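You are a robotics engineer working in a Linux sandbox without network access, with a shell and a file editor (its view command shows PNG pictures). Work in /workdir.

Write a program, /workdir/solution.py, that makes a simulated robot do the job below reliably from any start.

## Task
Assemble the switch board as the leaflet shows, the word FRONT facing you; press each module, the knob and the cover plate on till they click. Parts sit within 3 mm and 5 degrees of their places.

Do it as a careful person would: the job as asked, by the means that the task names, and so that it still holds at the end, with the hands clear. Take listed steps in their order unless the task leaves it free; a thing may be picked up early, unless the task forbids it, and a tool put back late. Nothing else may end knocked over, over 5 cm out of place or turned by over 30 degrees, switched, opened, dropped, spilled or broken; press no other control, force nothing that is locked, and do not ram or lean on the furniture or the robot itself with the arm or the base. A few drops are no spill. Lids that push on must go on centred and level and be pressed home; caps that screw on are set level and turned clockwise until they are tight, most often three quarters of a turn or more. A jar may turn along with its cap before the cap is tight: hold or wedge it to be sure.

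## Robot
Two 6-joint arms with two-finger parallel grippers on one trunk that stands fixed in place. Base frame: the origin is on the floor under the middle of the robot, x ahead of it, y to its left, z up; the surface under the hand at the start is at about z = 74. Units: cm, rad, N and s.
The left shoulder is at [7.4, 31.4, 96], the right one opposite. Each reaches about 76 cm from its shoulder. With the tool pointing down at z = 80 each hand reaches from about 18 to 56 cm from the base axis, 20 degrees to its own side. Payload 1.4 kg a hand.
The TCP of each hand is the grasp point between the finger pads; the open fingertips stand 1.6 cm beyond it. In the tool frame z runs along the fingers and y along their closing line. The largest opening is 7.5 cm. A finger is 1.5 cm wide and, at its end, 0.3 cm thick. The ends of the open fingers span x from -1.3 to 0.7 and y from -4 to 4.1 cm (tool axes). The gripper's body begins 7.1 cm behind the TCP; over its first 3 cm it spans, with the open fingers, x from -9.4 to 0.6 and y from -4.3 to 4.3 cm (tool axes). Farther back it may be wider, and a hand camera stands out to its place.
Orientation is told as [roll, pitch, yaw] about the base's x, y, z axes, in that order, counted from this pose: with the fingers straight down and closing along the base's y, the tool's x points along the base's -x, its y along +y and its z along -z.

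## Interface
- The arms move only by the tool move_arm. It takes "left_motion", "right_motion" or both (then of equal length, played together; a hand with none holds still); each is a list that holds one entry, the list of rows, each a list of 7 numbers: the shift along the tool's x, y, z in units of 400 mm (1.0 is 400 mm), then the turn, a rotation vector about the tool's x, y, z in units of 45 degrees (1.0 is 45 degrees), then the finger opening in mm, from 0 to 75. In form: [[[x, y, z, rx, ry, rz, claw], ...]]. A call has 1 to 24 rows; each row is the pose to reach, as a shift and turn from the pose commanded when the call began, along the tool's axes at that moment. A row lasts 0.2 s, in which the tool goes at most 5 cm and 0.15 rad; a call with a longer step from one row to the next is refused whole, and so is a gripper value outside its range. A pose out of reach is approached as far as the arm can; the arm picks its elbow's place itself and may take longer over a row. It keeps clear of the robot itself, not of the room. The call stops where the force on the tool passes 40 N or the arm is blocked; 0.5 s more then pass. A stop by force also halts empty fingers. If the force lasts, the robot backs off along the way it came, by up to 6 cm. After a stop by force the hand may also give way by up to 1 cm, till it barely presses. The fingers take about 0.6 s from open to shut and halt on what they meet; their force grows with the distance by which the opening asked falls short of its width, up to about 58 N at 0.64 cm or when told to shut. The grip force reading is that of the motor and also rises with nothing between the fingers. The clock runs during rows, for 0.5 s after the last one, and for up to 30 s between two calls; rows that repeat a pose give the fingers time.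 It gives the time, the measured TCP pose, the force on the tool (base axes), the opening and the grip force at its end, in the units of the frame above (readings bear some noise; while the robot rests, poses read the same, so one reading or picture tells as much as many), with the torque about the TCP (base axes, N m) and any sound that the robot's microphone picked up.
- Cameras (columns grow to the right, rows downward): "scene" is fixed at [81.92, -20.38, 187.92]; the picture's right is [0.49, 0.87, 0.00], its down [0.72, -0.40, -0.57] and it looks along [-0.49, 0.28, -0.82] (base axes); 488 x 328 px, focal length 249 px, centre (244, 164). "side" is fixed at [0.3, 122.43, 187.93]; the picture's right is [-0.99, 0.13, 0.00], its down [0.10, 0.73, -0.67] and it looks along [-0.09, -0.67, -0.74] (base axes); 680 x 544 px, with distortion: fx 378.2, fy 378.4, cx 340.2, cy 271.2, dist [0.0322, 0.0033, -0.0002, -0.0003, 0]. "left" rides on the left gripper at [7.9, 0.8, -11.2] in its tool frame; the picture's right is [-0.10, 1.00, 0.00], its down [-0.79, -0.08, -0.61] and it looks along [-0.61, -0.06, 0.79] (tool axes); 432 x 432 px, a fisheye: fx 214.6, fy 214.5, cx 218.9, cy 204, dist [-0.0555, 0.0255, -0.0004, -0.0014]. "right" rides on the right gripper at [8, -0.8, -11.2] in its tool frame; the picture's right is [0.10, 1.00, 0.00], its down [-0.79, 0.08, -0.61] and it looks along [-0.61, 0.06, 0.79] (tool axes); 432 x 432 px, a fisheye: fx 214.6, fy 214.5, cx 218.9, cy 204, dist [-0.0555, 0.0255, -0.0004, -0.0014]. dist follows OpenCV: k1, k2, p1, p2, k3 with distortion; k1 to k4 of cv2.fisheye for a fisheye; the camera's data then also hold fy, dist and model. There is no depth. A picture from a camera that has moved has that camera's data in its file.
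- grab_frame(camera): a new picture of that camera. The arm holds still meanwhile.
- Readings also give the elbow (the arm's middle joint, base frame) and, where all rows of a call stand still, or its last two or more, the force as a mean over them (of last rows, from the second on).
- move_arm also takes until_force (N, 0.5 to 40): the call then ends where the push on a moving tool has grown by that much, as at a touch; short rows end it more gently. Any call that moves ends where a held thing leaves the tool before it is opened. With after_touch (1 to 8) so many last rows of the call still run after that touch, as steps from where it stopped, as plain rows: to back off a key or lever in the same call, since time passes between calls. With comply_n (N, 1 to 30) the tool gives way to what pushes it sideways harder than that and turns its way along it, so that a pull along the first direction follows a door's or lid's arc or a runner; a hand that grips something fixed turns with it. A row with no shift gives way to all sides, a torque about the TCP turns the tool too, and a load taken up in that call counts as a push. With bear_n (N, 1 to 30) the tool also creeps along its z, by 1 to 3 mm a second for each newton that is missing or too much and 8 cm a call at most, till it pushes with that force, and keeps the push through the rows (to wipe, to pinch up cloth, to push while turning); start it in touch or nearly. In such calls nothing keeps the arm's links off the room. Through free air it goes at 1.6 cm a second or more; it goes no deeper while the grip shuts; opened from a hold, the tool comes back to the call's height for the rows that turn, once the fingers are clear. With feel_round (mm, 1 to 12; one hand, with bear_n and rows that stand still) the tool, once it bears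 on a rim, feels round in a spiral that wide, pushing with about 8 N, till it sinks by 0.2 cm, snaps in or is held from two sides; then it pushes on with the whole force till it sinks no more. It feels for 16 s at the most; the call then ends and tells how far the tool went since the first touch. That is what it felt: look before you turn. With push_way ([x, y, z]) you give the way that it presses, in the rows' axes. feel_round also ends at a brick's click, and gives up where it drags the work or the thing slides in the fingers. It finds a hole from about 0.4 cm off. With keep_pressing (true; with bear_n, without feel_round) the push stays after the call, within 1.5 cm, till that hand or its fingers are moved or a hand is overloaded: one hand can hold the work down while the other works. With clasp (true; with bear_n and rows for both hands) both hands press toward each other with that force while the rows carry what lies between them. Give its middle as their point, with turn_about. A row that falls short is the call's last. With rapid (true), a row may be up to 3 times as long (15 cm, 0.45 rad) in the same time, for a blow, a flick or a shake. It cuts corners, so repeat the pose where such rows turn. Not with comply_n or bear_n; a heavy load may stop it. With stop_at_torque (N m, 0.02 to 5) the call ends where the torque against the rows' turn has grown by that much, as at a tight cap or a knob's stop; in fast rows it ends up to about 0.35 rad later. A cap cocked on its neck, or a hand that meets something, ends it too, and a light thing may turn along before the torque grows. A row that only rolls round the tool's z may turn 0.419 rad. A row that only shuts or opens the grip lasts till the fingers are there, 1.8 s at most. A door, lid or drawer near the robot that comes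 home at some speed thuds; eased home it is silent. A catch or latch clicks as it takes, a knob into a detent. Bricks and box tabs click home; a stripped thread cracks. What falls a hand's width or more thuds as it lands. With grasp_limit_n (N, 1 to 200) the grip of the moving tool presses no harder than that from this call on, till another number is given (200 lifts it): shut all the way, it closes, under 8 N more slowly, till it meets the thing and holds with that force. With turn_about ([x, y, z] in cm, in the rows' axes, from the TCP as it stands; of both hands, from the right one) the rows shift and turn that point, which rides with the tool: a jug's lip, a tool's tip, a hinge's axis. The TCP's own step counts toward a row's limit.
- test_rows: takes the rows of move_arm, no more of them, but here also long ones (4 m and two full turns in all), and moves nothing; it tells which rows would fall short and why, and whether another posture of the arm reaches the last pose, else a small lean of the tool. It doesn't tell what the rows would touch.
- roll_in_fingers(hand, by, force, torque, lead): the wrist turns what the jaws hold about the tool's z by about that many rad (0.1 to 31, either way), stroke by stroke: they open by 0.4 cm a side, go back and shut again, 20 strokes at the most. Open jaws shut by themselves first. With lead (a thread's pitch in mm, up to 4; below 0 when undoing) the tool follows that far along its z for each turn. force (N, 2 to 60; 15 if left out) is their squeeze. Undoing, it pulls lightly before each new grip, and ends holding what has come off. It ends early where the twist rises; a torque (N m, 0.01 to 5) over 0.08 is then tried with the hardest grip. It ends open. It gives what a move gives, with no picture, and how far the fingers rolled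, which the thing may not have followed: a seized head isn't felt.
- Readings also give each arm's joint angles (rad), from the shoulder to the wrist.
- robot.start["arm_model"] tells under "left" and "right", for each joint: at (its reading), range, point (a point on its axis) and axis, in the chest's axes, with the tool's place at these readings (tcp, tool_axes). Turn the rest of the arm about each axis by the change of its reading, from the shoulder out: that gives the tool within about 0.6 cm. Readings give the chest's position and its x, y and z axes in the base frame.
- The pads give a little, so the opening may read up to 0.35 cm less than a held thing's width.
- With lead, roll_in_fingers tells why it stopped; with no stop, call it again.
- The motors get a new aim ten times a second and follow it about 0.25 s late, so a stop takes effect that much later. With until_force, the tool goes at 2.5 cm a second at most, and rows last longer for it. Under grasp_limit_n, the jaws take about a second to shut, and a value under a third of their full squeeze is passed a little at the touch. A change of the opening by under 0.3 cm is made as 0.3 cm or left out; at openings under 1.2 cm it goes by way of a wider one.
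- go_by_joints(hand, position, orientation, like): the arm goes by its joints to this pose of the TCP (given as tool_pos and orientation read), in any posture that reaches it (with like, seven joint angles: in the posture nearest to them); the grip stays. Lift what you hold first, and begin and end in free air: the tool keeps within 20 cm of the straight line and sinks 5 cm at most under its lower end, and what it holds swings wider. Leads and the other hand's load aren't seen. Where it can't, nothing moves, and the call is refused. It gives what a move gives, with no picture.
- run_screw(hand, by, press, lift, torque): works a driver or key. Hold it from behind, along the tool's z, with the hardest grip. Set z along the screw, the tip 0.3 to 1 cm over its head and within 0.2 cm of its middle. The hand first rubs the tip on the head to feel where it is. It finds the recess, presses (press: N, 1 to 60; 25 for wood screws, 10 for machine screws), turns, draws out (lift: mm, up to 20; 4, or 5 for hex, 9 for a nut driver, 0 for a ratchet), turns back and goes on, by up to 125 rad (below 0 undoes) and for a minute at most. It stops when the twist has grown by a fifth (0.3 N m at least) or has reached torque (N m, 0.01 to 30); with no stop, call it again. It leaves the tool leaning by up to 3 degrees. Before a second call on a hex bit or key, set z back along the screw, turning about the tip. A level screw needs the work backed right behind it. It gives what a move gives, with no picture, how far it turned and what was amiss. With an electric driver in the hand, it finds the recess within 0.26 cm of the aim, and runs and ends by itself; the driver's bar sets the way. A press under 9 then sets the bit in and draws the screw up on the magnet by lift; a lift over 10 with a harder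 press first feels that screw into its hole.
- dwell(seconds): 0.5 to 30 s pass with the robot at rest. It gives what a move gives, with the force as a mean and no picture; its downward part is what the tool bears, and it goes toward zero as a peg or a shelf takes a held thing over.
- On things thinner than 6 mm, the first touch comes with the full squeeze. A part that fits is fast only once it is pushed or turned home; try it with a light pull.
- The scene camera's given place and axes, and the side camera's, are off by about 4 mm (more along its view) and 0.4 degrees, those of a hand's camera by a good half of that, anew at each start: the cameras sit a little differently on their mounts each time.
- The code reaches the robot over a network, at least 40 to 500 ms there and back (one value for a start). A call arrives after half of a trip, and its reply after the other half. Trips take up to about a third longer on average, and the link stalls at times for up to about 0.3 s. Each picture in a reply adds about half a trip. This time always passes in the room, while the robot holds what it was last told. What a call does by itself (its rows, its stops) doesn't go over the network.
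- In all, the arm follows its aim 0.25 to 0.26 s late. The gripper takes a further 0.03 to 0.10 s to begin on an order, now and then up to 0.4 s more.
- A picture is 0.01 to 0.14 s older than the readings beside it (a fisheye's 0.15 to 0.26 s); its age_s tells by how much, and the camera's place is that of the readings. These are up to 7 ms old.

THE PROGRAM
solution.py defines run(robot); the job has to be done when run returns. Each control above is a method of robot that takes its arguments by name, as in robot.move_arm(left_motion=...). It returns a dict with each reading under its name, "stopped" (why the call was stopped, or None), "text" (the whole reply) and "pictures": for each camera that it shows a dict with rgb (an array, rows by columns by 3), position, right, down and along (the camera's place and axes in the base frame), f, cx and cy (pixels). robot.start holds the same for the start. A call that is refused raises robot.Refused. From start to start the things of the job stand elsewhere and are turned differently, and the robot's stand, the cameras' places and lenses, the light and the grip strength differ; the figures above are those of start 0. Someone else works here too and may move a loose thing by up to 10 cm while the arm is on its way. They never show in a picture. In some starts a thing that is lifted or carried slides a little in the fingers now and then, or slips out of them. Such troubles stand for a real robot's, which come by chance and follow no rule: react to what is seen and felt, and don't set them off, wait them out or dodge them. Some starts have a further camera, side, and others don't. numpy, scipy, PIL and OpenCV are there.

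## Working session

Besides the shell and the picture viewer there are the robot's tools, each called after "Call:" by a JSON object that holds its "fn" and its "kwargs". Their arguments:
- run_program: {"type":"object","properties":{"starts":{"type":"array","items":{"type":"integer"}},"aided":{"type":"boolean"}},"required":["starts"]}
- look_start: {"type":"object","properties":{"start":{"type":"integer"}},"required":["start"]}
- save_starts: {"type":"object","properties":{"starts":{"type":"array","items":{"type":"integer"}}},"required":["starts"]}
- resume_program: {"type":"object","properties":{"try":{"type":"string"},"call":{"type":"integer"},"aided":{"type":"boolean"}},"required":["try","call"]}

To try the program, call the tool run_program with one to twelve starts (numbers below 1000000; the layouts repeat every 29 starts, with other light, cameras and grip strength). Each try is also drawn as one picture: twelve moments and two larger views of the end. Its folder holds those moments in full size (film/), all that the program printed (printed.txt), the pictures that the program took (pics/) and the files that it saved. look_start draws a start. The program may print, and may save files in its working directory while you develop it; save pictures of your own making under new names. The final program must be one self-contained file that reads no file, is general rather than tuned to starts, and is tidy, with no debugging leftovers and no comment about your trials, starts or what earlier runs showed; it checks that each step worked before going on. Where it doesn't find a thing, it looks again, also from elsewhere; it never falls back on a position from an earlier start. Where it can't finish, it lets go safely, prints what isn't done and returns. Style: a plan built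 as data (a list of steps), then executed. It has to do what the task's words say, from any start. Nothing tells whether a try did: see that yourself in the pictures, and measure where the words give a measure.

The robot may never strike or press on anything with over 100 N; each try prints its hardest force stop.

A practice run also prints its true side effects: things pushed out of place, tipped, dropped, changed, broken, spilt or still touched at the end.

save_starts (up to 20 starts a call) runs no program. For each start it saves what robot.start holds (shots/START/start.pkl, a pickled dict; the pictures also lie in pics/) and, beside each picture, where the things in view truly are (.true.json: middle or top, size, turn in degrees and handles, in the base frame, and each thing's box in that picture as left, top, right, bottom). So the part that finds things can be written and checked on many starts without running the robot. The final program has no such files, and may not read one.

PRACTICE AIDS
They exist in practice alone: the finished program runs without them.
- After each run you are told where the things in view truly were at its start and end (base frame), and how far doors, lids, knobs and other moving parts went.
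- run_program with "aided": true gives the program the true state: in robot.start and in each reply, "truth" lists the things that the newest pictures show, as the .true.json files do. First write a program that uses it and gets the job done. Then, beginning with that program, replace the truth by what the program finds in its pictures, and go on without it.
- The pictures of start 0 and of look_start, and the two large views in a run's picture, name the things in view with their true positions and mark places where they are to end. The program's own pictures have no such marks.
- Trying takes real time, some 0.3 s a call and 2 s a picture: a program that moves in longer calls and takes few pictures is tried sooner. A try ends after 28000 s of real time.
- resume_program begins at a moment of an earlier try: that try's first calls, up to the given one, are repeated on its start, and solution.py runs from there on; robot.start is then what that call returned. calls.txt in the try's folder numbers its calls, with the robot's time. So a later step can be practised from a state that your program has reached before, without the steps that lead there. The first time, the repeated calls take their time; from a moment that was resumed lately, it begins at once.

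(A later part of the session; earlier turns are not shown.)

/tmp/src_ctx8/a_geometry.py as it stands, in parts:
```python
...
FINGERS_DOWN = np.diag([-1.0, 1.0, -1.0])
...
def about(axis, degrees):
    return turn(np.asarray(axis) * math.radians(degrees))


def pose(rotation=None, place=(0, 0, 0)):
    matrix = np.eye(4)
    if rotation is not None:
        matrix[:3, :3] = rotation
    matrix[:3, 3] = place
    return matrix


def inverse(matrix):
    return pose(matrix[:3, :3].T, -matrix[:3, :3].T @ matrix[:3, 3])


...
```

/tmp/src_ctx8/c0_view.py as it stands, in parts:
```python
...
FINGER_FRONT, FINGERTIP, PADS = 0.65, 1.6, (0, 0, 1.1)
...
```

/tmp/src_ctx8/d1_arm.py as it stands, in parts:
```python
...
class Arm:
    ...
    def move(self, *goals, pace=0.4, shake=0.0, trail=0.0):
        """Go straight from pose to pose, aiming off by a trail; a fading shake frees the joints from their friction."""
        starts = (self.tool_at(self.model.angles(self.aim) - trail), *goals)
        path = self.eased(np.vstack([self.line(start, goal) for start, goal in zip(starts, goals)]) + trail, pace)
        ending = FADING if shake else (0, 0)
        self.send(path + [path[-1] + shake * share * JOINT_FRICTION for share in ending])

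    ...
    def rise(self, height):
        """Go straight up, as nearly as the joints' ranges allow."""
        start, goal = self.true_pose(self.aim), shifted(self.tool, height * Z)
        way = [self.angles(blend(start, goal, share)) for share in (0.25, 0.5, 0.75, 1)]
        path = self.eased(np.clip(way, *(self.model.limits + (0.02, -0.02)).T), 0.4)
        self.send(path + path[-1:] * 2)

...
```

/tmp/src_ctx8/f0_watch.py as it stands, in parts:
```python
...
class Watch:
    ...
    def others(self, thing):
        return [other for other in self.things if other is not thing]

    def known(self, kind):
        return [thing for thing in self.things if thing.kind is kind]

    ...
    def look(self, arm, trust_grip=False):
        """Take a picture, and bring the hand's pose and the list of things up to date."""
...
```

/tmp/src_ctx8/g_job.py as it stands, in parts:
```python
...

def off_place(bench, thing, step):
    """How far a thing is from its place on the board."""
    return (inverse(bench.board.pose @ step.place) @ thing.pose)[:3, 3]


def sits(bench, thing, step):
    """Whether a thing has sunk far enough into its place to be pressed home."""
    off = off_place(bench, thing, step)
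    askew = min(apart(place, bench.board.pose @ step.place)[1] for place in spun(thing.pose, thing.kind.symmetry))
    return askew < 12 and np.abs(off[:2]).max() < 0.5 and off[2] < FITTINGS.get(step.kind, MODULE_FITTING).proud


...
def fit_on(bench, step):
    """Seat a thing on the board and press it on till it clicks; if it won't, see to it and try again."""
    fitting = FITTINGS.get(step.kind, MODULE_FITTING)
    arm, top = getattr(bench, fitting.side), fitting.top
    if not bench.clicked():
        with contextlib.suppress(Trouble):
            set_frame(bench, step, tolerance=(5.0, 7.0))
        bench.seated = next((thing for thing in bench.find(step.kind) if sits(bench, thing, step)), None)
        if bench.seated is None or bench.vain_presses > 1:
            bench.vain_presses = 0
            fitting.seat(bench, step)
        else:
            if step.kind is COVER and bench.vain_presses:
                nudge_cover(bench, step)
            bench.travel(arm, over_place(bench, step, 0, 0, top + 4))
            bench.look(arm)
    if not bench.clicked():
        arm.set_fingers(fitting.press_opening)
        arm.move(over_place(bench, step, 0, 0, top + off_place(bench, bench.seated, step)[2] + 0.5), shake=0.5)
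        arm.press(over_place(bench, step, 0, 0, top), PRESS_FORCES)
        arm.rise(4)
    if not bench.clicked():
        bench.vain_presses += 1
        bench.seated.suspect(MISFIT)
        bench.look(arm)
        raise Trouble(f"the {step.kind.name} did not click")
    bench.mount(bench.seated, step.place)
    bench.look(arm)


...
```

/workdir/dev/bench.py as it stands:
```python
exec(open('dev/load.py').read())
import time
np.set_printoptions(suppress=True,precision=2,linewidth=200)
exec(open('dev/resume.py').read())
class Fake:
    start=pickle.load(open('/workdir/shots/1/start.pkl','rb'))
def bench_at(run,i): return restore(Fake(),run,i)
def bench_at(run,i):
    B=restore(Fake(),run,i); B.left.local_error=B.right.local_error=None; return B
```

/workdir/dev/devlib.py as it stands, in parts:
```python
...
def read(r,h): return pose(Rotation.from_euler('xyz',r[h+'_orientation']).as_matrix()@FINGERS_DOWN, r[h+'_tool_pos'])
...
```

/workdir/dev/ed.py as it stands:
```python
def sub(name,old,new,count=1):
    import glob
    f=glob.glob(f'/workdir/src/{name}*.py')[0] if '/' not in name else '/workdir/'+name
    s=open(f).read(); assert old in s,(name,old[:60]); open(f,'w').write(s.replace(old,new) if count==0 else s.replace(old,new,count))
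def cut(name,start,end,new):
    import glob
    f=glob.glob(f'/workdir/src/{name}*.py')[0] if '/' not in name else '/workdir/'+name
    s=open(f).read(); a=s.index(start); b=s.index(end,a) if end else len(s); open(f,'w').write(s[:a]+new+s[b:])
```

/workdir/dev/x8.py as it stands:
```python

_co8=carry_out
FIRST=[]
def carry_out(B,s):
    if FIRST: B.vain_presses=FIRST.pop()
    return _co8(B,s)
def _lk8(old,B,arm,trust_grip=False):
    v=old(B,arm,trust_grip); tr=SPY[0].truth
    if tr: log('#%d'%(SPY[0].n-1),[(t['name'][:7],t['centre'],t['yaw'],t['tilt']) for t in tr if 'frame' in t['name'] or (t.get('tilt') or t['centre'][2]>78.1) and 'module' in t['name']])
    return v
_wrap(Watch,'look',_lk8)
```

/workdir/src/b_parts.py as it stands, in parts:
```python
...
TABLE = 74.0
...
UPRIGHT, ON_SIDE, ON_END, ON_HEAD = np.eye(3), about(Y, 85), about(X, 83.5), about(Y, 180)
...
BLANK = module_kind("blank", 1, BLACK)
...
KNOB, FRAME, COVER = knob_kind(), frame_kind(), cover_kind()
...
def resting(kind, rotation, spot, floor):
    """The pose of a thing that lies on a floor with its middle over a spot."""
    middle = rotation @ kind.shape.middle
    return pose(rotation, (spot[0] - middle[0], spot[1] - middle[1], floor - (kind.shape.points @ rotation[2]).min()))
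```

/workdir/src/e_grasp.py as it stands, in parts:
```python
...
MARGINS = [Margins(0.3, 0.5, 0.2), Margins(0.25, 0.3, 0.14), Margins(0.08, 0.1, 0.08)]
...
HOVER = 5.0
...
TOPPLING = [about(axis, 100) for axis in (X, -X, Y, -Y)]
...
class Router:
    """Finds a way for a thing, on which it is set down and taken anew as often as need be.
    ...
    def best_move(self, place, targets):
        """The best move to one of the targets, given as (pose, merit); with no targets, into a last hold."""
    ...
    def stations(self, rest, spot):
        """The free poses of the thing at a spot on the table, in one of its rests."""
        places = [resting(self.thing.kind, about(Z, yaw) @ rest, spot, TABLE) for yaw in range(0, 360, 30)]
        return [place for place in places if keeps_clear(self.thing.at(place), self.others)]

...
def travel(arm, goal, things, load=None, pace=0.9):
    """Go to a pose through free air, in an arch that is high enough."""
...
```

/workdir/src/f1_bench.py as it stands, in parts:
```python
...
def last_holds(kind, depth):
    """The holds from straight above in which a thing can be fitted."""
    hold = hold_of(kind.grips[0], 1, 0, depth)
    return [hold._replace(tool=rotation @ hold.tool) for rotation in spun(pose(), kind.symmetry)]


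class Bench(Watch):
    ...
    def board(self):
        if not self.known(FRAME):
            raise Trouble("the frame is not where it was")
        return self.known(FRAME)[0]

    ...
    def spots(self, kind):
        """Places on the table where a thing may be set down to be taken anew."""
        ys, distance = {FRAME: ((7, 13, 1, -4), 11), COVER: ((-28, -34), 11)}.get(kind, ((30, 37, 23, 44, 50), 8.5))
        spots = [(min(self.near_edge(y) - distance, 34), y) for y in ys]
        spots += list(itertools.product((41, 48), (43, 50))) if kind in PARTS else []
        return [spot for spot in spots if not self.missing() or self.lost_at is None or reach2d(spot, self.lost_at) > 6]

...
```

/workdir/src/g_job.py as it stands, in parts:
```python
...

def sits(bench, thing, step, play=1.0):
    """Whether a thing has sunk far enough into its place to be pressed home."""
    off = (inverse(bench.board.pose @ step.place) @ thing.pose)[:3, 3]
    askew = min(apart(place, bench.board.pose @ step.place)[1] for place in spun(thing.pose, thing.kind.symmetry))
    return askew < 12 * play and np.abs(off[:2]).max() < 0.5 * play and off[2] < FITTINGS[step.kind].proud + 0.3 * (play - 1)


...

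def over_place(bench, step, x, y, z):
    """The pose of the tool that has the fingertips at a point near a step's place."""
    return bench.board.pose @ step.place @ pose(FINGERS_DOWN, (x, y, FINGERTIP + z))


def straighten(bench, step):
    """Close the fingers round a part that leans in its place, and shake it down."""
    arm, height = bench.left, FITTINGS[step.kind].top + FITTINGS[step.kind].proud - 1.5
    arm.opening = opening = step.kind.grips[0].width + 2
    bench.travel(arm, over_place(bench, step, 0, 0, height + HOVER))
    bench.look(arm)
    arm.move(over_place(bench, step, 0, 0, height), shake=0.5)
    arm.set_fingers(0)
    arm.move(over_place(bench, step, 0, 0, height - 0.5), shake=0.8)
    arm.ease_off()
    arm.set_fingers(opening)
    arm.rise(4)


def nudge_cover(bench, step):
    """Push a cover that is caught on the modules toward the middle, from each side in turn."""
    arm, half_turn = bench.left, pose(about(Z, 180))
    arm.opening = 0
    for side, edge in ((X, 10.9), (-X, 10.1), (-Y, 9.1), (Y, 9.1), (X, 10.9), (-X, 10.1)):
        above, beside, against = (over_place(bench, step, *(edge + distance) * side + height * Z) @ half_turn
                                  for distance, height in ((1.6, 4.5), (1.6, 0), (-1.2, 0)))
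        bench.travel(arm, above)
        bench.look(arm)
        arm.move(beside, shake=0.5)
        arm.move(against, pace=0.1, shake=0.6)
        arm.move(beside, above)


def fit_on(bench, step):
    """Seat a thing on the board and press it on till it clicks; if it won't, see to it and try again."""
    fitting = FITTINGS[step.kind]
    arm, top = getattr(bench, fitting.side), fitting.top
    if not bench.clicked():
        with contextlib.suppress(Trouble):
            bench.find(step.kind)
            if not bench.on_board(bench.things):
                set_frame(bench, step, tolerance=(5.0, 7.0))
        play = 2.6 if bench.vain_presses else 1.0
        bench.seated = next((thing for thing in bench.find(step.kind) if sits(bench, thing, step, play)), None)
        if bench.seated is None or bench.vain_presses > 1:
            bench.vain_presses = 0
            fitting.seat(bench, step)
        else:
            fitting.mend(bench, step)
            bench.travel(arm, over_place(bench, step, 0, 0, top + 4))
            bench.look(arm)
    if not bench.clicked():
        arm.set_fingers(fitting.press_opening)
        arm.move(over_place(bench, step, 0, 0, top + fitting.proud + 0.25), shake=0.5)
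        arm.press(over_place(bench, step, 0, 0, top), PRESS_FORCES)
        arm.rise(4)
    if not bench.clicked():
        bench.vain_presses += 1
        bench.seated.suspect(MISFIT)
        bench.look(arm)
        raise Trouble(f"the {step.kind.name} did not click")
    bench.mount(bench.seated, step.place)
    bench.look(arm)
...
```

View /workdir/v/a.png

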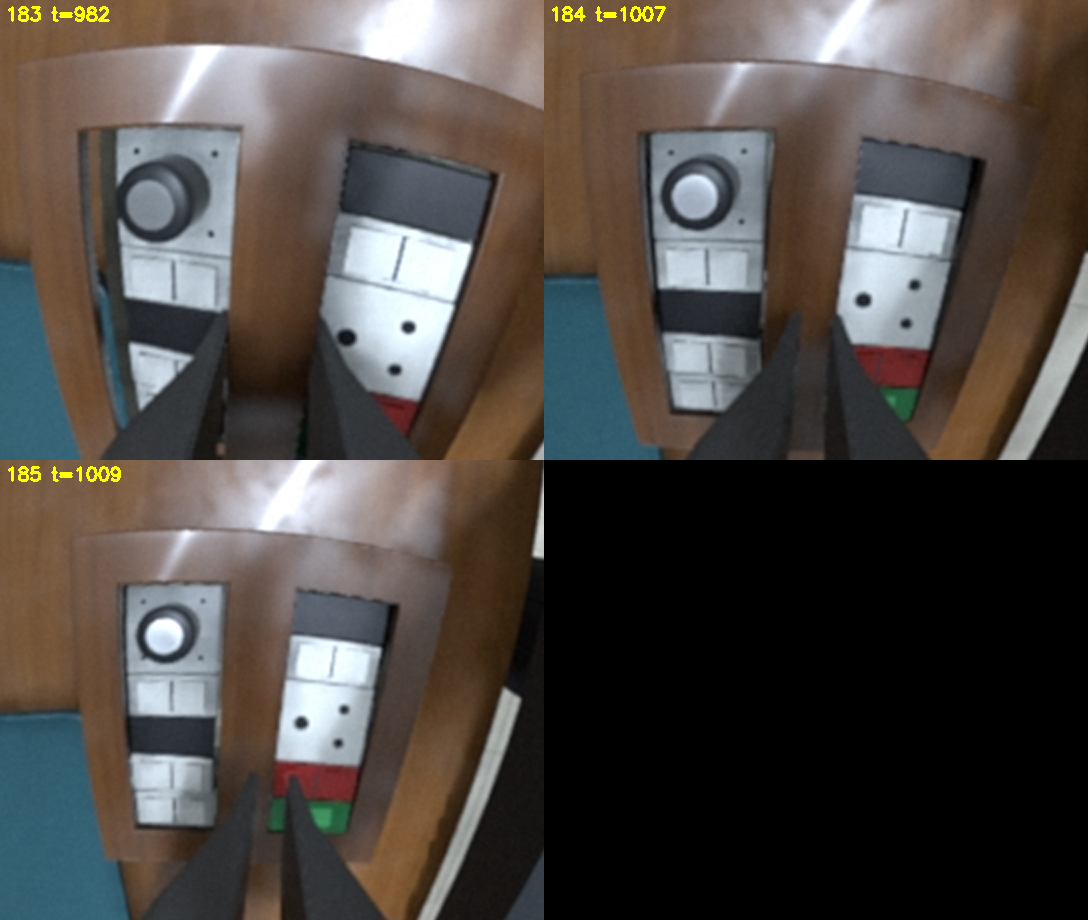

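Call:
{"fn": "resume_program", "kwargs": {"try": "049_start308", "call": 565, "aided": true}}

```text
start 308: the program ran to its end; ended at 985 s after 1 calls; force stops 0; side effects: none; picture: runs/050_start308/film.png
truly, at the start (base frame, cm): switch board frame middle [56.6, -4.7, 76.0], turned 7.0 degrees; white switch module middle [52.8, 24.8, 76.1], turned -90.0 degrees; white switch module middle [44.3, 30.0, 75.5], turned 146.0 degrees; black blank module middle [44.6, 18.8, 76.0], turned -90.0 degrees; white switch module middle [52.8, 12.8, 76.1], turned -90.0 degrees; fan regulator module middle [61.0, 29.8, 76.5], turned -90.0 degrees; green pilot light module middle [45.5, 13.6, 75.4], turned 104.0 degrees; red switch module middle [52.8, 18.8, 76.1], turned -90.0 degrees; three-pin outlet module middle [59.6, 22.7, 76.0], turned -100.0 degrees; white switch module middle [44.6, 24.8, 76.1], turned -90.0 degrees; black blank module middle [55.6, 31.0, 75.4], turned 22.0 degrees; round fan knob middle [62.2, 12.1, 75.2], turned -60.0 degrees; brown cover plate middle [52.1, -31.3, 76.6], turned -87.0 degrees; yellow t-shirt middle [40.4, 71.7, 76.8], its own corners (two of the hem, then the upper outer ends) [[38.1, 66.6, 74.1], [32.6, 76.8, 74.2], [32.2, 76.1, 74.2], [45.1, 69.3, 74.1]], the middle of its top edge [46.2, 76.5, 74.5], 19% lying open; cover tray middle [52.1, -31.3, 75.1], turned -87.0 degrees; module tray middle [52.8, 21.8, 74.7], turned -90.0 degrees
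truly, at the end (base frame, cm): switch board frame middle [30.9, 7.0, 76.0], turned -90.0 degrees; white switch module middle [34.7, 5.9, 77.6], turned -90.0 degrees; white switch module middle [27.1, 3.6, 77.6], turned 89.0 degrees; black blank module middle [34.7, 8.1, 77.5], turned -90.0 degrees; white switch module middle [34.8, 10.4, 77.6], turned -91.0 degrees; fan regulator module middle [34.8, 2.5, 78.0], turned 90.0 degrees; green pilot light module middle [27.0, 12.6, 77.5], turned 90.0 degrees; red switch module middle [27.0, 10.4, 77.6], turned -90.0 degrees; three-pin outlet module middle [27.1, 7.0, 77.5], turned -90.0 degrees; white switch module middle [34.7, 12.6, 77.5], turned -90.0 degrees; black blank module middle [27.0, 1.4, 77.5], turned 90.0 degrees; round fan knob middle [34.8, 2.5, 80.0], turned -119.0 degrees; brown cover plate middle [30.8, 6.9, 79.4], turned 90.0 degrees; module tray middle [52.8, 21.8, 74.7], turned -90.0 degrees; yellow t-shirt middle [40.4, 71.7, 76.8], its own corners (two of the hem, then the upper outer ends) [[38.1, 66.6, 74.1], [32.6, 76.8, 74.2], [32.2, 76.1, 74.2], [45.1, 69.3, 74.1]], the middle of its top edge [46.2, 76.5, 74.5], 19% lying open; cover tray middle [52.1, -31.3, 75.1], turned -87.0 degrees
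tool [30.78, 7.48, 81.73] [-0.196, -0.009, 1.635] 3.72 [0.2, 0.5, -0.3]
{'name': 'switch board frame', 'centre': [30.9, 7.0, 76.0], 'yaw': -90.0, 'tilt': 0, 'foot_top_z': [74.0, 78.0]}
{'name': 'brown cover plate', 'centre': [30.8, 6.9, 79.4], 'yaw': 90.0, 'tilt': 5, 'foot_top_z': [77.9, 81.0]}
```

```bash
cd /workdir && python3 - <<'E'
exec(open('/workdir/dev/ed.py').read())
cut('g_','def nudge_cover','def fit_on','''def nudge_cover(bench, step):
    """Push a cover that is caught on the modules toward the middle, from each side in turn, till it drops."""
    arm, leaning = bench.left, about(X, 12) @ about(Z, 180) @ FINGERS_DOWN
    arm.opening = 0
    for side, edge in ((Y, 9.5), (X, 10.9), (-X, 10.1), (-Y, 8.9)) * 2:
        if drop_left(bench, bench.seated, step) < 0.4:
            return
        above, beside, against = (on_place(bench, step, (edge + distance) * side + height * Z, leaning)
                                  for distance, height in ((1.4, 4.5), (1.4, 0), (-1.1, 0)))
        with contextlib.suppress(Trouble):
            bench.travel(arm, above)
            bench.look(arm)
            arm.move(beside, shake=0.5)
            arm.move(against, pace=0.1, shake=0.6)
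            arm.move(beside)
        arm.rise(4.5)
        bench.look(arm)


''')
cut('g_','def over_place','def straighten','''def on_place(bench, step, point, rotation=FINGERS_DOWN):
    """The pose of the tool that has the fingertips at a point near a step's place."""
    return bench.board.pose @ step.place @ pose(rotation, point) @ pose(None, -FINGERTIP * Z)


''')
import re
f='/workdir/src/g_job.py'; s=open(f).read()
s=s.replace('over_place(bench, step, 0, 0, height + HOVER)','on_place(bench, step, (height + HOVER) * Z)').replace('over_place(bench, step, 0, 0, height - 0.5)','on_place(bench, step, (height - 0.5) * Z)').replace('over_place(bench, step, 0, 0, height)','on_place(bench, step, height * Z)')
s=s.replace('over_place(bench, step, 0, 0, top + 4)','on_place(bench, step, (top + 4) * Z)').replace('over_place(bench, step, 0, 0, top + fitting.proud + 0.25)','on_place(bench, step, (top + fitting.proud + 0.25) * Z)').replace('over_place(bench, step, 0, 0, top)','on_place(bench, step, top * Z)')
s=s.replace('''def sits(bench''','''def off_place(bench, thing, step):
    """How far a thing is from its place on the board."""
    return (inverse(bench.board.pose @ step.place) @ thing.pose)[:3, 3]


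def sits(bench''').replace('    off = (inverse(bench.board.pose @ step.place) @ thing.pose)[:3, 3]\n    askew','    off = off_place(bench, thing, step)\n    askew').replace('drop_left(bench, bench.seated, step)','off_place(bench, bench.seated, step)[2]')
open(f,'w').write(s)
E
grep -n over_place src/*.py
cat > /tmp/t.py <<'E'
exec(open('dev/bench.py').read())
B=bench_at('049_start302',175); t=B.known(BLANK)[0]
kind=KNOB; t.kind=kind; t.shape=kind.shape; t.pose=resting(kind,about(Z,80)@ON_HEAD,(36.5,38),TABLE)
for m in MARGINS:
  R=Router(t,B.others(t),[B.left,B.right],m,[],last_holds=last_holds(kind,.3))
  for spot in B.spots(kind)[:2]:
    targets,rests=[],kind.rests+TOPPLING; out=[]
    while True:
        onward=[[(s,st.merit) for s in R.stations(rest,spot) if (st:=R.best_move(s,targets))] for rest in rests]
        out.append([len(o) for o in onward])
        targets,rests=sum(onward,[]),[r for r,f in zip(rests,onward) if not f]
        if not targets: break
    print(m.joints,np.round(spot,1),out)
E
python3 /tmp/t.py; echo "049_start308 185 12-12 0:0:-9" > dev/which; sed -i 's/^FIRST=\[\]/FIRST=[1]/; s/or (t.get(.tilt.) or/or "plate" in t["name"] or (t.get("tilt") or/' dev/x8.py; ./mk.sh spy resume x3 x8; grep "^57[7-9]\|^58[01]" runs/049_start308/calls.txt
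```

```text
0.2 [31.8 30. ] [[12, 0, 0, 0, 0, 0, 0], [0, 0, 0, 0, 0, 0]]
0.2 [31.8 37. ] [[12, 0, 0, 0, 0, 0, 0], [0, 0, 0, 0, 0, 0]]
0.14 [31.8 30. ] [[12, 0, 0, 0, 0, 0, 0], [0, 0, 0, 0, 0, 0]]
0.14 [31.8 37. ] [[12, 0, 0, 0, 0, 0, 0], [0, 0, 0, 0, 0, 0]]
0.08 [31.8 30. ] [[12, 0, 0, 0, 0, 0, 0], [0, 0, 0, 0, 0, 0]]
0.08 [31.8 37. ] [[12, 0, 0, 0, 0, 0, 0], [0, 0, 0, 0, 0, 0]]
577 1006.8 s move_arm
578 1006.9 s grab_frame
579 1009.3 s move_arm
580 1009.4 s grab_frame
581 1010.4 s go_by_joints
```

```bash
cd /workdir; ls; wc -l src/*.py; cat mk.sh; cat dev/which; cat dev/x8.py; cat dev/x3.py
```

```text
dev
lg.sh
log.txt
looks.pkl
mk.sh
pics
runs
shots
solution.py
src
start0
tools.py
v
  105 src/a_geometry.py
  179 src/b_parts.py
  163 src/c0_view.py
   89 src/c1_fit.py
  227 src/c2_find.py
   62 src/d0_kinematics.py
  173 src/d1_arm.py
  164 src/e_grasp.py
  157 src/f0_watch.py
  182 src/f1_bench.py
  268 src/g_job.py
 1769 total
#!/bin/sh
cd /workdir; cat src/*.py > solution.py; for f in "$@"; do cat dev/$f.py >> solution.py; done
049_start308 185 12-12 0:0:-9

_co8=carry_out
FIRST=[1]
def carry_out(B,s):
    if FIRST: B.vain_presses=FIRST.pop()
    return _co8(B,s)
def _lk8(old,B,arm,trust_grip=False):
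    v=old(B,arm,trust_grip); tr=SPY[0].truth
    if tr: log('#%d'%(SPY[0].n-1),[(t['name'][:7],t['centre'],t['yaw'],t['tilt']) for t in tr if 'frame' in t['name'] or "plate" in t["name"] or (t.get("tilt") or t['centre'][2]>78.1) and 'module' in t['name']])
    return v
_wrap(Watch,'look',_lk8)

RUN,LOOK,STEP,DROPS=open('/workdir/dev/which').read().split()
DROPS=[tuple(map(float,d.split(':'))) for d in DROPS.split(',')]
def run(robot):
    robot=Spy(robot); B=restore(robot,RUN,int(LOOK)); first,last=map(int,STEP.split('-'))
    for s in PLAN[1:first]:
        if s.kind is KNOB and B.known(KNOB): B.mount(B.known(KNOB)[0],s.place)
    for arm in (B.left,B.right): arm.aim_is_sure=False
    global hover
    real=hover
    def hover(bench,arm,place):
        real(bench,arm,place)
        if DROPS:
            d=DROPS.pop(0)
            if d[2]>-5:
                arm.move(shifted(arm.tool,d)); w=arm.gap; log('DROP',d); arm.set_fingers(w+1.5); arm.rise(1); arm.set_fingers(0); bench.look(arm)
    for s in PLAN[first:last+1]: log('RESULT',carry_out(B,s))
    B.park(B.busy)
```

```bash
cd /workdir; cat src/g_job.py
```

```text
# ---------------------------------------------------------------- the job

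Step = namedtuple("Step", "skill kind place")
Fitting = namedtuple("Fitting", "seat mend side proud top press_opening")
PRESS_FORCES = (10, 17, 22, 26, 30, 34, 38, 42, 46)
FRONT_FACING = -90
ATTEMPTS, MISFIT = 6, 0.04


def on_frame(x, y, height):
    return pose(None, (x, y, FRAME_TOP + height))


def set_frame(bench, step, tolerance=(2.0, 3.0)):
    """Bring the frame within easy reach of both hands, the word FRONT toward the robot."""
    frame = bench.find(FRAME)[0]
    goals = [pose(about(Z, FRONT_FACING), (min(bench.near_edge(y) - 8.8, 32), y, TABLE)) for y in (7, 5, 9, 3, 11)]
    goal = max(goals, key=lambda goal: (keeps_clear(frame.at(goal), bench.others(frame)), goal[0, 3] > 29))
    for _ in range(3):
        if np.less(apart(bench.find(FRAME)[0].pose, goal), tolerance).all():
            return
        bench.take(FRAME, [bench.left, bench.right], goal=goal)
    raise Trouble("the frame won't stay in its place")


def fetch(bench, kind, arms, depth):
    """Get a thing into the first arm's hand, held from straight above."""
    holds = last_holds(kind, depth)
    bench.take(kind, arms, last_holds=holds)
    nearest = min(holds, key=lambda hold: apart(hold.tool, inverse(bench.in_hand))[1])
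    spin = nearest.tool @ inverse(holds[0].tool)
    bench.in_hand, bench.origin = bench.in_hand @ spin, bench.origin @ spin


def hover(bench, arm, place):
    """Carry the held thing to a pose over the board, and make sure that the board is still there."""
    for _ in range(3):
        planned = bench.find(FRAME)[0].pose
        bench.travel(arm, planned @ place @ inverse(bench.in_hand))
        view = bench.look(arm)
        if bench.known(FRAME) and support(view, [bench.board], bench.others(bench.board))[1][0] < 0.62:
            bench.identify(view, bench.board)
        if bench.known(FRAME) and np.less(apart(bench.board.pose, planned), (1.5, 6)).all():
            return
    raise Trouble("the frame keeps moving")


def seat_module(bench, step):
    """Set one corner of a module into its slot, lead it against the walls and stand it up."""
    arm, inward = bench.left, -np.sign(step.place[1, 3])
    corner = np.array(step.kind.shape.solids[0].high) * (1, inward, 0)

    def leaning(share, x, y, z):
        rotation = about(Y, (7 if step.kind in SQUARE_MODULES else 12) * share) @ about(X, -6 * inward * share)
        return step.place @ pose(rotation, corner + (0.075 + x, inward * (0.06 + y), BODY + z) - rotation @ corner)

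    def tool(*where):
        return bench.board.pose @ leaning(*where) @ inverse(bench.in_hand)

    fetch(bench, step.kind, [arm, bench.right], 0.8)
    hover(bench, arm, leaning(1, -0.2, -0.4, 2.2))
    for push in (0.35, 0.5, 0.65):
        arm.move(tool(1, -0.2, -0.4, 0.9))
        bench.look(arm, trust_grip=True)
        arm.go_on(tool(1, -0.2, -0.4, 0.25))
        bench.look(arm, trust_grip=True)
        arm.go_on(tool(1, -0.2, -0.4, -0.4), tool(1, push, push, -0.6), tool(0, push, push, -0.9), tool(0, -0.075, -0.06, -1.3),
                  pace=0.12)
        bench.look(arm, trust_grip=True)
        if sits(bench, bench.held, step):
            return let_go(bench, arm, 5.7)
        arm.rise(2.5)
        bench.look(arm)
    bench.held.suspect(MISFIT)
    raise Trouble(f"the {step.kind.name} won't go into its slot")


def seat_knob(bench, step):
    """Lower the knob over the regulator's shaft with a slight shake."""
    arm = bench.left

    def tool(x, y, z):
        return bench.board.pose @ shifted(step.place, (x, y, SHAFT + z)) @ inverse(bench.in_hand)

    fetch(bench, KNOB, [arm, bench.right], 0.3)
    hover(bench, arm, shifted(step.place, (SHAFT + 2) * Z))
    for x, y in ((0, 0), (0.2, 0), (-0.2, 0), (0, 0.2), (0, -0.2)):
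        for _ in range(2):
            arm.move(tool(x, y, 0.4), shake=0.8)
            bench.look(arm, trust_grip=True)
        arm.move(tool(x, y, -0.8), pace=0.1, shake=0.6)
        bench.look(arm, trust_grip=True)
        if sits(bench, bench.held, step):
            return let_go(bench, arm, 4.2)
        arm.rise(1.5)
    raise Trouble("the knob won't go onto its shaft")


def seat_cover(bench, step):
    """Dip a corner of the cover past the modules, then its long side, lead it against them and let it tip home."""
    arm, corner = bench.right, np.array([-6.87, 6.22, 0])

    def tool(share, *shift):
        rotation = about(Y, -5 * share) @ about(X, -12)
        return bench.board.pose @ step.place @ pose(rotation, corner + shift - rotation @ corner) @ inverse(bench.in_hand)

    fetch(bench, COVER, [arm], 0.35)
    hover(bench, arm, shifted(step.place, 4.5 * Z))
    for _ in range(3):
        arm.move(tool(1, -0.5, 0.4, 3.0), shake=0.8)
        for height in (2.0, 1.5):
            bench.look(arm)
            arm.move(tool(1, -0.5, 0.4, height), shake=0.8, trail=arm.trail)
        bench.look(arm)
        sag = arm.trail
        for share, x, y in ((1, -0.5, 0.4), (1, 0.25, 0.4), (0, 0.1, 0.4), (0, -0.1, -0.7)):
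            arm.move(tool(share, x, y, 0.35), pace=0.15, shake=0.7, trail=sag)
        for _ in range(4):
            bench.look(arm)
            place = inverse(bench.board.pose @ step.place) @ bench.held.pose
            off, aside = apply(place, corner) - corner, apply(place, -4 * Y)[0]
            if not np.less(np.abs(off), (0.4, 0.35, 0.9)).all() or abs(aside) < 0.06:
                break
            x -= 1.3 * aside
            arm.move(tool(0, x, y, 0.35), pace=0.15, shake=0.7, trail=sag)
        if np.less(np.abs(off), (0.4, 0.35, 0.9)).all():
            let_go(bench, arm, 3.7)
            bench.seated.pose = bench.board.pose @ shifted(step.place, 0.6 * Z)
            return
        arm.rise(2.5)
    raise Trouble("the cover won't go over the modules")


def off_place(bench, thing, step):
    """How far a thing is from its place on the board."""
    return (inverse(bench.board.pose @ step.place) @ thing.pose)[:3, 3]


def sits(bench, thing, step, play=1.0):
    """Whether a thing has sunk far enough into its place to be pressed home."""
    off = off_place(bench, thing, step)
    askew = min(apart(place, bench.board.pose @ step.place)[1] for place in spun(thing.pose, thing.kind.symmetry))
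    return askew < 12 * play and np.abs(off[:2]).max() < 0.5 * play and off[2] < FITTINGS[step.kind].proud + 0.3 * (play - 1)


def let_go(bench, arm, opening):
    bench.seated = bench.held
    bench.release(arm, opening)
    arm.rise(4)


def on_place(bench, step, point, rotation=FINGERS_DOWN):
    """The pose of the tool that has the fingertips at a point near a step's place."""
    return bench.board.pose @ step.place @ pose(rotation, point) @ pose(None, -FINGERTIP * Z)


def straighten(bench, step):
    """Close the fingers round a part that leans in its place, and shake it down."""
    arm, height = bench.left, FITTINGS[step.kind].top + FITTINGS[step.kind].proud - 1.5
    arm.opening = opening = step.kind.grips[0].width + 2
    bench.travel(arm, on_place(bench, step, (height + HOVER) * Z))
    bench.look(arm)
    arm.move(on_place(bench, step, height * Z), shake=0.5)
    arm.set_fingers(0)
    arm.move(on_place(bench, step, (height - 0.5) * Z), shake=0.8)
    arm.ease_off()
    arm.set_fingers(opening)
    arm.rise(4)


def nudge_cover(bench, step):
    """Push a cover that is caught on the modules toward the middle, from each side in turn, till it drops."""
    arm, leaning = bench.left, about(X, 12) @ about(Z, 180) @ FINGERS_DOWN
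    arm.opening = 0
    for side, edge in ((Y, 9.5), (X, 10.9), (-X, 10.1), (-Y, 8.9)) * 2:
        if off_place(bench, bench.seated, step)[2] < 0.4:
            return
        above, beside, against = (on_place(bench, step, (edge + distance) * side + height * Z, leaning)
                                  for distance, height in ((1.4, 4.5), (1.4, 0), (-1.1, 0)))
        with contextlib.suppress(Trouble):
            bench.travel(arm, above)
            bench.look(arm)
            arm.move(beside, shake=0.5)
            arm.move(against, pace=0.1, shake=0.6)
            arm.move(beside)
        arm.rise(4.5)
        bench.look(arm)


def fit_on(bench, step):
    """Seat a thing on the board and press it on till it clicks; if it won't, see to it and try again."""
    fitting = FITTINGS[step.kind]
    arm, top = getattr(bench, fitting.side), fitting.top
    if not bench.clicked():
        with contextlib.suppress(Trouble):
            bench.find(step.kind)
            if not bench.on_board(bench.things):
                set_frame(bench, step, tolerance=(5.0, 7.0))
        play = 2.6 if bench.vain_presses else 1.0
        bench.seated = next((thing for thing in bench.find(step.kind) if sits(bench, thing, step, play)), None)
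        if bench.seated is None or bench.vain_presses > 1:
            bench.vain_presses = 0
            fitting.seat(bench, step)
        else:
            fitting.mend(bench, step)
            bench.travel(arm, on_place(bench, step, (top + 4) * Z))
            bench.look(arm)
    if not bench.clicked():
        arm.set_fingers(fitting.press_opening)
        arm.move(on_place(bench, step, (top + fitting.proud + 0.25) * Z), shake=0.5)
        arm.press(on_place(bench, step, top * Z), PRESS_FORCES)
        arm.rise(4)
    if not bench.clicked():
        bench.vain_presses += 1
        bench.seated.suspect(MISFIT)
        bench.look(arm)
        raise Trouble(f"the {step.kind.name} did not click")
    bench.mount(bench.seated, step.place)
    bench.look(arm)


FITTINGS = {**dict.fromkeys(PARTS, Fitting(seat_module, straighten, "left", BODY - 0.35, HEAD_TOP, 1.6)),
            KNOB: Fitting(seat_knob, straighten, "left", SHAFT - 0.3, KNOB_TOP, 1.0),
            COVER: Fitting(seat_cover, nudge_cover, "right", 1.5, COVER_TOP, 1.0)}


def module(kind, slot):
    column, row, _ = SLOTS[slot]
    return Step(fit_on, kind, on_frame(column * PITCH, row, -BODY))


PLAN = [
    Step(set_frame, FRAME, None),
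    module(WHITE_SWITCH, 0), module(WHITE_SWITCH, 1), module(BLANK, 2), module(WHITE_SWITCH, 3),
    module(REGULATOR, 4),
    module(PILOT_LIGHT, 5), module(RED_SWITCH, 6),
    module(OUTLET, 7),
    module(WHITE_SWITCH, 8), module(BLANK, 9),
    Step(fit_on, KNOB, on_frame(2 * PITCH, BACK_ROW, HEAD_TOP - BODY + 0.1)),
    Step(fit_on, COVER, on_frame(0, 0, 0) @ pose(about(Z, 180))),
]


def carry_out(bench, step):
    """Try a step a few times; returns what went wrong last, or None."""
    for _ in range(ATTEMPTS):
        try:
            return step.skill(bench, step)
        except Trouble as trouble:
            problem = trouble
        with contextlib.suppress(Trouble):
            bench.recover()
    return problem


def run(robot):
    bench = Bench(robot, [step.kind for step in PLAN])
    with contextlib.suppress(Trouble):
        bench.survey(FIRST_LOOKOUTS)
    for number, step in enumerate(PLAN):
        if problem := carry_out(bench, step):
            print(f"Stopped, as {problem}. Not done:", ", ".join(left.kind.name for left in PLAN[number:]))
            break
    else:
        print("The switch board is assembled.")
    with contextlib.suppress(Trouble):
        bench.park(bench.busy or bench.left)
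```

```bash
cd /workdir; cat src/a_geometry.py src/b_parts.py
```

```text
import cmath
import contextlib
import functools
import itertools
import math
import re
from collections import Counter, namedtuple
from dataclasses import dataclass

import cv2
import numpy as np
from scipy.linalg import block_diag
from scipy.spatial.transform import Rotation

# ---------------------------------------------------------------- geometry (cm, degrees)

X, Y, Z = np.eye(3)
FINGERS_DOWN = np.diag([-1.0, 1.0, -1.0])


def turn(vector):
    """The rotation matrix of a rotation vector (rad)."""
    return cv2.Rodrigues(np.asarray(vector, float))[0]


def turn_vector(rotation):
    sine = 0.5 * (rotation - rotation.T)[[2, 0, 1], [1, 2, 0]]
    angle = math.atan2(np.linalg.norm(sine), (np.trace(rotation) - 1) / 2)
    return sine / np.sinc(angle / math.pi) if angle < 3 else Rotation.from_matrix(rotation).as_rotvec()


def square(matrix):
    """The rotation nearest to a matrix."""
    left, _, right = np.linalg.svd(matrix)
    return left @ right


def about(axis, degrees):
    return turn(np.asarray(axis) * math.radians(degrees))


def pose(rotation=None, place=(0, 0, 0)):
    matrix = np.eye(4)
    if rotation is not None:
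        matrix[:3, :3] = rotation
    matrix[:3, 3] = place
    return matrix


def inverse(matrix):
    return pose(matrix[:3, :3].T, -matrix[:3, :3].T @ matrix[:3, 3])


def apply(matrix, points):
    return np.asarray(points, float) @ matrix[:3, :3].T + matrix[:3, 3]


def shifted(matrix, shift):
    return pose(matrix[:3, :3], matrix[:3, 3] + shift)


def turned(matrix, rotation, pivot):
    """A pose after a rotation about a point."""
    return pose(rotation @ matrix[:3, :3], pivot + rotation @ (matrix[:3, 3] - pivot))


def spun(matrix, count):
    """A pose at even steps of a full turn about its own z."""
    return [matrix @ pose(about(Z, 360 * n / count)) for n in range(count)]


def difference(a, b):
    """The shift and the turn (rad) that lead from pose b to pose a."""
    return np.r_[a[:3, 3] - b[:3, 3], turn_vector(a[:3, :3] @ b[:3, :3].T)]


def nudged(matrix, change):
    return pose(square(turn(change[3:]) @ matrix[:3, :3]), matrix[:3, 3] + change[:3])


def blend(a, b, share):
    return nudged(a, share * difference(b, a))


def apart(a, b):
    """Distance and angle between two poses."""
    change = difference(a, b)
    return float(np.linalg.norm(change[:3])), math.degrees(np.linalg.norm(change[3:]))


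def heading(vector):
    return math.degrees(math.atan2(vector[1], vector[0]))


def wrap(degrees, period=360):
    return (degrees + period / 2) % period - period / 2


def unit(vectors):
    return vectors / np.maximum(np.linalg.norm(vectors, axis=-1, keepdims=True), 1e-9)


def reach2d(a, b):
    return math.hypot(a[0] - b[0], a[1] - b[1])


# ---------------------------------------------------------------- the things of the job

WHITE, RED, GREEN, BLACK, DARK, CREAM, SHADE, TEAL, BROWN, WOOD = range(10)
Solid = namedtuple("Solid", "low high paint round")
Grip = namedtuple("Grip", "point axis width depths")


@dataclass(eq=False)
class Kind:
    name: str
    shape: "Shape"
    rests: list
    symmetry: int
    grips: list
    usual_rests: int = 1


def box(width, length, bottom, top, paint, x=0.0, y=0.0):
    return Solid((x - width / 2, y - length / 2, bottom), (x + width / 2, y + length / 2, top), paint, False)


def disc(diameter, bottom, top, paint, x=0.0, y=0.0):
    return box(diameter, diameter, bottom, top, paint, x, y)._replace(round=True)


def outline(solid, spacing):
    """Points along a solid's edges, with the edges' directions."""
    low, high = np.array(solid.low), np.array(solid.high)
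    levels = (high[2],) if high[2] - low[2] < 0.05 else (low[2], high[2])
    if solid.round:
        radius = (high[0] - low[0]) / 2
        angles = np.linspace(0, 2 * math.pi, max(8, int(7 * radius / spacing)), endpoint=False)
        ring = np.c_[np.cos(angles), np.sin(angles), 0 * angles]
        return np.vstack([np.c_[radius * ring + [*(low + high)[:2] / 2, z], np.cross(Z, ring)] for z in levels])
    lines = []
    for axis in range(len(levels) + 1):
        spans = [(low[0], high[0]), (low[1], high[1]), levels]
        count = max(1, int((high[axis] - low[axis]) / spacing))
        spans[axis] = low[axis] + (high[axis] - low[axis]) * (np.arange(count) + 0.5) / count
        points = np.stack(np.meshgrid(*spans), -1).reshape(-1, 3)
        lines.append(np.c_[points, np.tile(np.eye(3)[axis], (len(points), 1))])
    return np.vstack(lines)


class Shape:
    """A rigid thing made of boxes and upright cylinders; SHADE patches stand for holes."""

    def __init__(self, solids, spacing=0.25, bulk=None):
        self.solids, self.bulk = solids, Shape(bulk) if bulk else self
        self.low, self.high, self.paint, self.round = (np.array(column) for column in zip(*solids))
        self.bounds = np.array([self.low.min(0), self.high.max(0)])
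        self.middle = self.bounds.mean(0)
        self.radius = np.linalg.norm(self.bounds[1] - self.middle)
        self.points, self.tangents = np.hsplit(np.vstack([outline(solid, spacing) for solid in solids]), 2)

    def cast(self, origin, rays):
        """Where rays first meet the shape: the distance, the solid and the axis of the face."""
        rays = np.where(np.abs(rays) < 1e-9, 1e-9, rays)
        a, b = ((corner - origin).T[:, :, None] / rays.T[:, None] for corner in (self.low, self.high))
        enter, leave = np.minimum(a, b), np.maximum(a, b)
        for index in np.flatnonzero(self.round):
            offset = (origin - (self.low[index] + self.high[index]) / 2)[:2]
            radius = (self.high[index, 0] - self.low[index, 0]) / 2
            level, along = (rays[:, :2] ** 2).sum(1), rays[:, :2] @ offset
            root = along ** 2 - level * (offset @ offset - radius ** 2)
            half = np.where(root > 0, np.sqrt(np.abs(root)), -1.0)
            enter[:2, index], leave[:2, index] = (-along - half) / level, (-along + half) / level
        near = enter.max(0)
        near = np.where((near < leave.min(0)) & (near > 0), near, np.inf)
        solid, ray = near.argmin(0), np.arange(len(rays))
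        return near[solid, ray], solid, enter[:, solid, ray].argmax(0)

    def distance(self, points):
        """How far points lie outside the shape."""
        half = (self.high - self.low) / 2
        beyond = np.abs(points[..., None, :] - self.low - half) - half
        radial = np.linalg.norm((beyond + half)[..., self.round, :2], axis=-1) - half[self.round, 0]
        beyond[..., self.round, :2] = np.stack([radial, np.minimum(radial, 0)], -1)
        outside = np.linalg.norm(np.maximum(beyond, 0), axis=-1) + np.minimum(beyond.max(-1), 0)
        holes = self.paint == SHADE
        in_hole = -beyond[..., holes, :2].max(-1).min(-1, initial=np.inf)
        return np.maximum(outside[..., ~holes].min(-1), in_hole)


TABLE = 74.0
PITCH, BACK_ROW, FRONT_ROW = 2.25, 3.85, -3.85
FRAME_TOP, BODY, HEAD_TOP, KNOB_TOP, COVER_TOP = 4.0, 2.2, 3.25, 1.7, 0.8
TRAY_FLOOR, RAILS, SHAFT = 0.4, 2.2, 0.95
SLOTS = [(-2.5, BACK_ROW, 1), (-1.5, BACK_ROW, 1), (-0.5, BACK_ROW, 1), (0.5, BACK_ROW, 1), (2, BACK_ROW, 2),
         (-2.5, FRONT_ROW, 1), (-1.5, FRONT_ROW, 1), (0, FRONT_ROW, 2), (1.5, FRONT_ROW, 1), (2.5, FRONT_ROW, 1)]
UPRIGHT, ON_SIDE, ON_END, ON_HEAD = np.eye(3), about(Y, 85), about(X, 83.5), about(Y, 180)


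def module_kind(name, pitches, paint, marks=(), symmetry=2):
    width, middle = pitches * PITCH - 0.06, (BODY + HEAD_TOP) / 2
    solids = [box(pitches * PITCH - 0.45, 4.0, 0, BODY, DARK), box(width, 4.5, BODY, HEAD_TOP, paint), *marks]
    grips = [Grip((0, 0, middle), Y, 4.5, (0.55, -0.1)), Grip((0, 0, middle), X, width, (0.55,)),
             Grip((0, 0, HEAD_TOP / 2), Z, HEAD_TOP + 0.1, (0.5, -0.1))]
    rests = [UPRIGHT, ON_SIDE, ON_SIDE.T, ON_END, ON_END.T, ON_HEAD]
    return Kind(name, Shape(solids, bulk=[box(width, 4.5, 0, HEAD_TOP + 0.1, DARK), *marks]), rests, symmetry, grips,
                3 if pitches == 1 else 1)


def knob_kind():
    solids = [disc(2.7, 0, KNOB_TOP, BLACK), disc(1.6, KNOB_TOP, KNOB_TOP + 0.01, WHITE)]
    grips = [Grip((0, 0, KNOB_TOP / 2), about(Z, angle) @ Y, 2.7, (0.3, -0.2, -0.55)) for angle in range(0, 180, 15)]
    grips.append(Grip((0, 0, KNOB_TOP / 2), Z, KNOB_TOP, (0.5,)))
    return Kind("knob", Shape(solids), [UPRIGHT, about(Y, 90), ON_HEAD], 24, grips)


def frame_kind():
    solids = [box(17, 15.2, 0, FRAME_TOP, CREAM)]
    solids += [box(pitches * PITCH - 0.3, 4.12, FRAME_TOP, FRAME_TOP + 0.01, SHADE, column * PITCH, row)
               for column, row, pitches in SLOTS]
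    grips = [Grip((0, -6.76, 3.2), Y, 1.69, (0.3,)), Grip((4.5, 6.76, 3.2), Y, 1.69, (0.3,)),
             Grip((0, FRONT_ROW, FRAME_TOP + 0.5), Y, 4.5, (0.3,))]
    grips += [Grip((x, row, 3.2), X, 1.9, (0.3,)) for x in (-7.55, 7.55) for row in (BACK_ROW, FRONT_ROW)]
    return Kind("frame", Shape(solids, 0.4), [UPRIGHT], 1, grips)


def cover_kind():
    solids = [box(2.53, 17, 0, COVER_TOP, BROWN, x) for x in (-8.135, 8.135)] + [box(13.8, 2.96, 0, COVER_TOP, BROWN)]
    solids += [box(13.8, 2.28, 0, COVER_TOP, BROWN, 0, y) for y in (-7.36, 7.36)]
    grips = [Grip((0, 0, COVER_TOP / 2), Y, 2.96, (0.1,))]
    grips += [Grip((x, row, COVER_TOP / 2), X, 2.53, (0.1,)) for x in (-8.135, 8.135) for row in (BACK_ROW, FRONT_ROW)]
    return Kind("cover", Shape(solids, 0.4), [UPRIGHT], 2, grips)


def tray_kind(name, width, length):
    solids = [box(width - 0.7, length - 0.7, 0, TRAY_FLOOR, TEAL)]
    solids += [box(0.35, length - 2, 0, 1.4, TEAL, side * (width - 0.35) / 2) for side in (-1, 1)]
    solids += [box(width - 2, 0.35, 0, 1.4, TEAL, 0, side * (length - 0.35) / 2) for side in (-1, 1)]
    return Kind(name, Shape(solids, 0.9), [UPRIGHT], 4 if width == length else 2, [])


WHITE_SWITCH = module_kind("white switch", 1, WHITE)
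RED_SWITCH = module_kind("red switch", 1, RED)
PILOT_LIGHT = module_kind("pilot light", 1, GREEN)
BLANK = module_kind("blank", 1, BLACK)
REGULATOR = module_kind("fan regulator", 2, WHITE, [disc(0.55, HEAD_TOP, 4.3, DARK)])
OUTLET = module_kind("outlet", 2, WHITE, [disc(size, HEAD_TOP, HEAD_TOP + 0.01, DARK, x, y) for size, x, y in
                                          ((0.7, 0, 1.17), (0.5, -0.95, -0.87), (0.5, 0.95, -0.87))], 1)
KNOB, FRAME, COVER = knob_kind(), frame_kind(), cover_kind()
MODULE_TRAY, COVER_TRAY = tray_kind("module tray", 27, 25), tray_kind("cover tray", 25, 25)
TRAYS, SQUARE_MODULES = [MODULE_TRAY, COVER_TRAY], [REGULATOR, OUTLET]
PARTS = [WHITE_SWITCH, RED_SWITCH, PILOT_LIGHT, BLANK, REGULATOR, OUTLET, KNOB]
FITTED = [*PARTS, COVER]

RESTING = (0.8, 0.8, 0.03, 0.003, 0.003, 0.15)
IN_HAND = (0.025, 0.15, 0.3, 0.02, 0.08, 0.02)
ANYHOW = (0.5, 0.5, 0.8, 0.06, 0.06, 0.1)
TUMBLED = (2.0, 2.0, 1.0, 0.12, 0.12, 0.15)
ANYWHERE = (4.0, 4.0, 0.03, 0.003, 0.003, 0.3)


class Thing:
    """A thing, where it is taken to be, and how far a picture may change that (cm, rad)."""

    def __init__(self, kind, place=None, slack=RESTING, shape=None):
        self.kind, self.pose, self.slack, self.shape = kind, place, slack, shape or kind.shape
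        self.crosswise = 0.0

    def suspect(self, evidence):
        """Take in evidence that this is the regulator, which looks square but isn't, lying across its pose."""
        self.crosswise += evidence * (self.kind is REGULATOR)

    def at(self, place):
        return Thing(self.kind, place, self.slack, self.shape)

    @property
    def middle(self):
        return apply(self.pose, self.shape.middle)


def resting(kind, rotation, spot, floor):
    """The pose of a thing that lies on a floor with its middle over a spot."""
    middle = rotation @ kind.shape.middle
    return pose(rotation, (spot[0] - middle[0], spot[1] - middle[1], floor - (kind.shape.points @ rotation[2]).min()))
```

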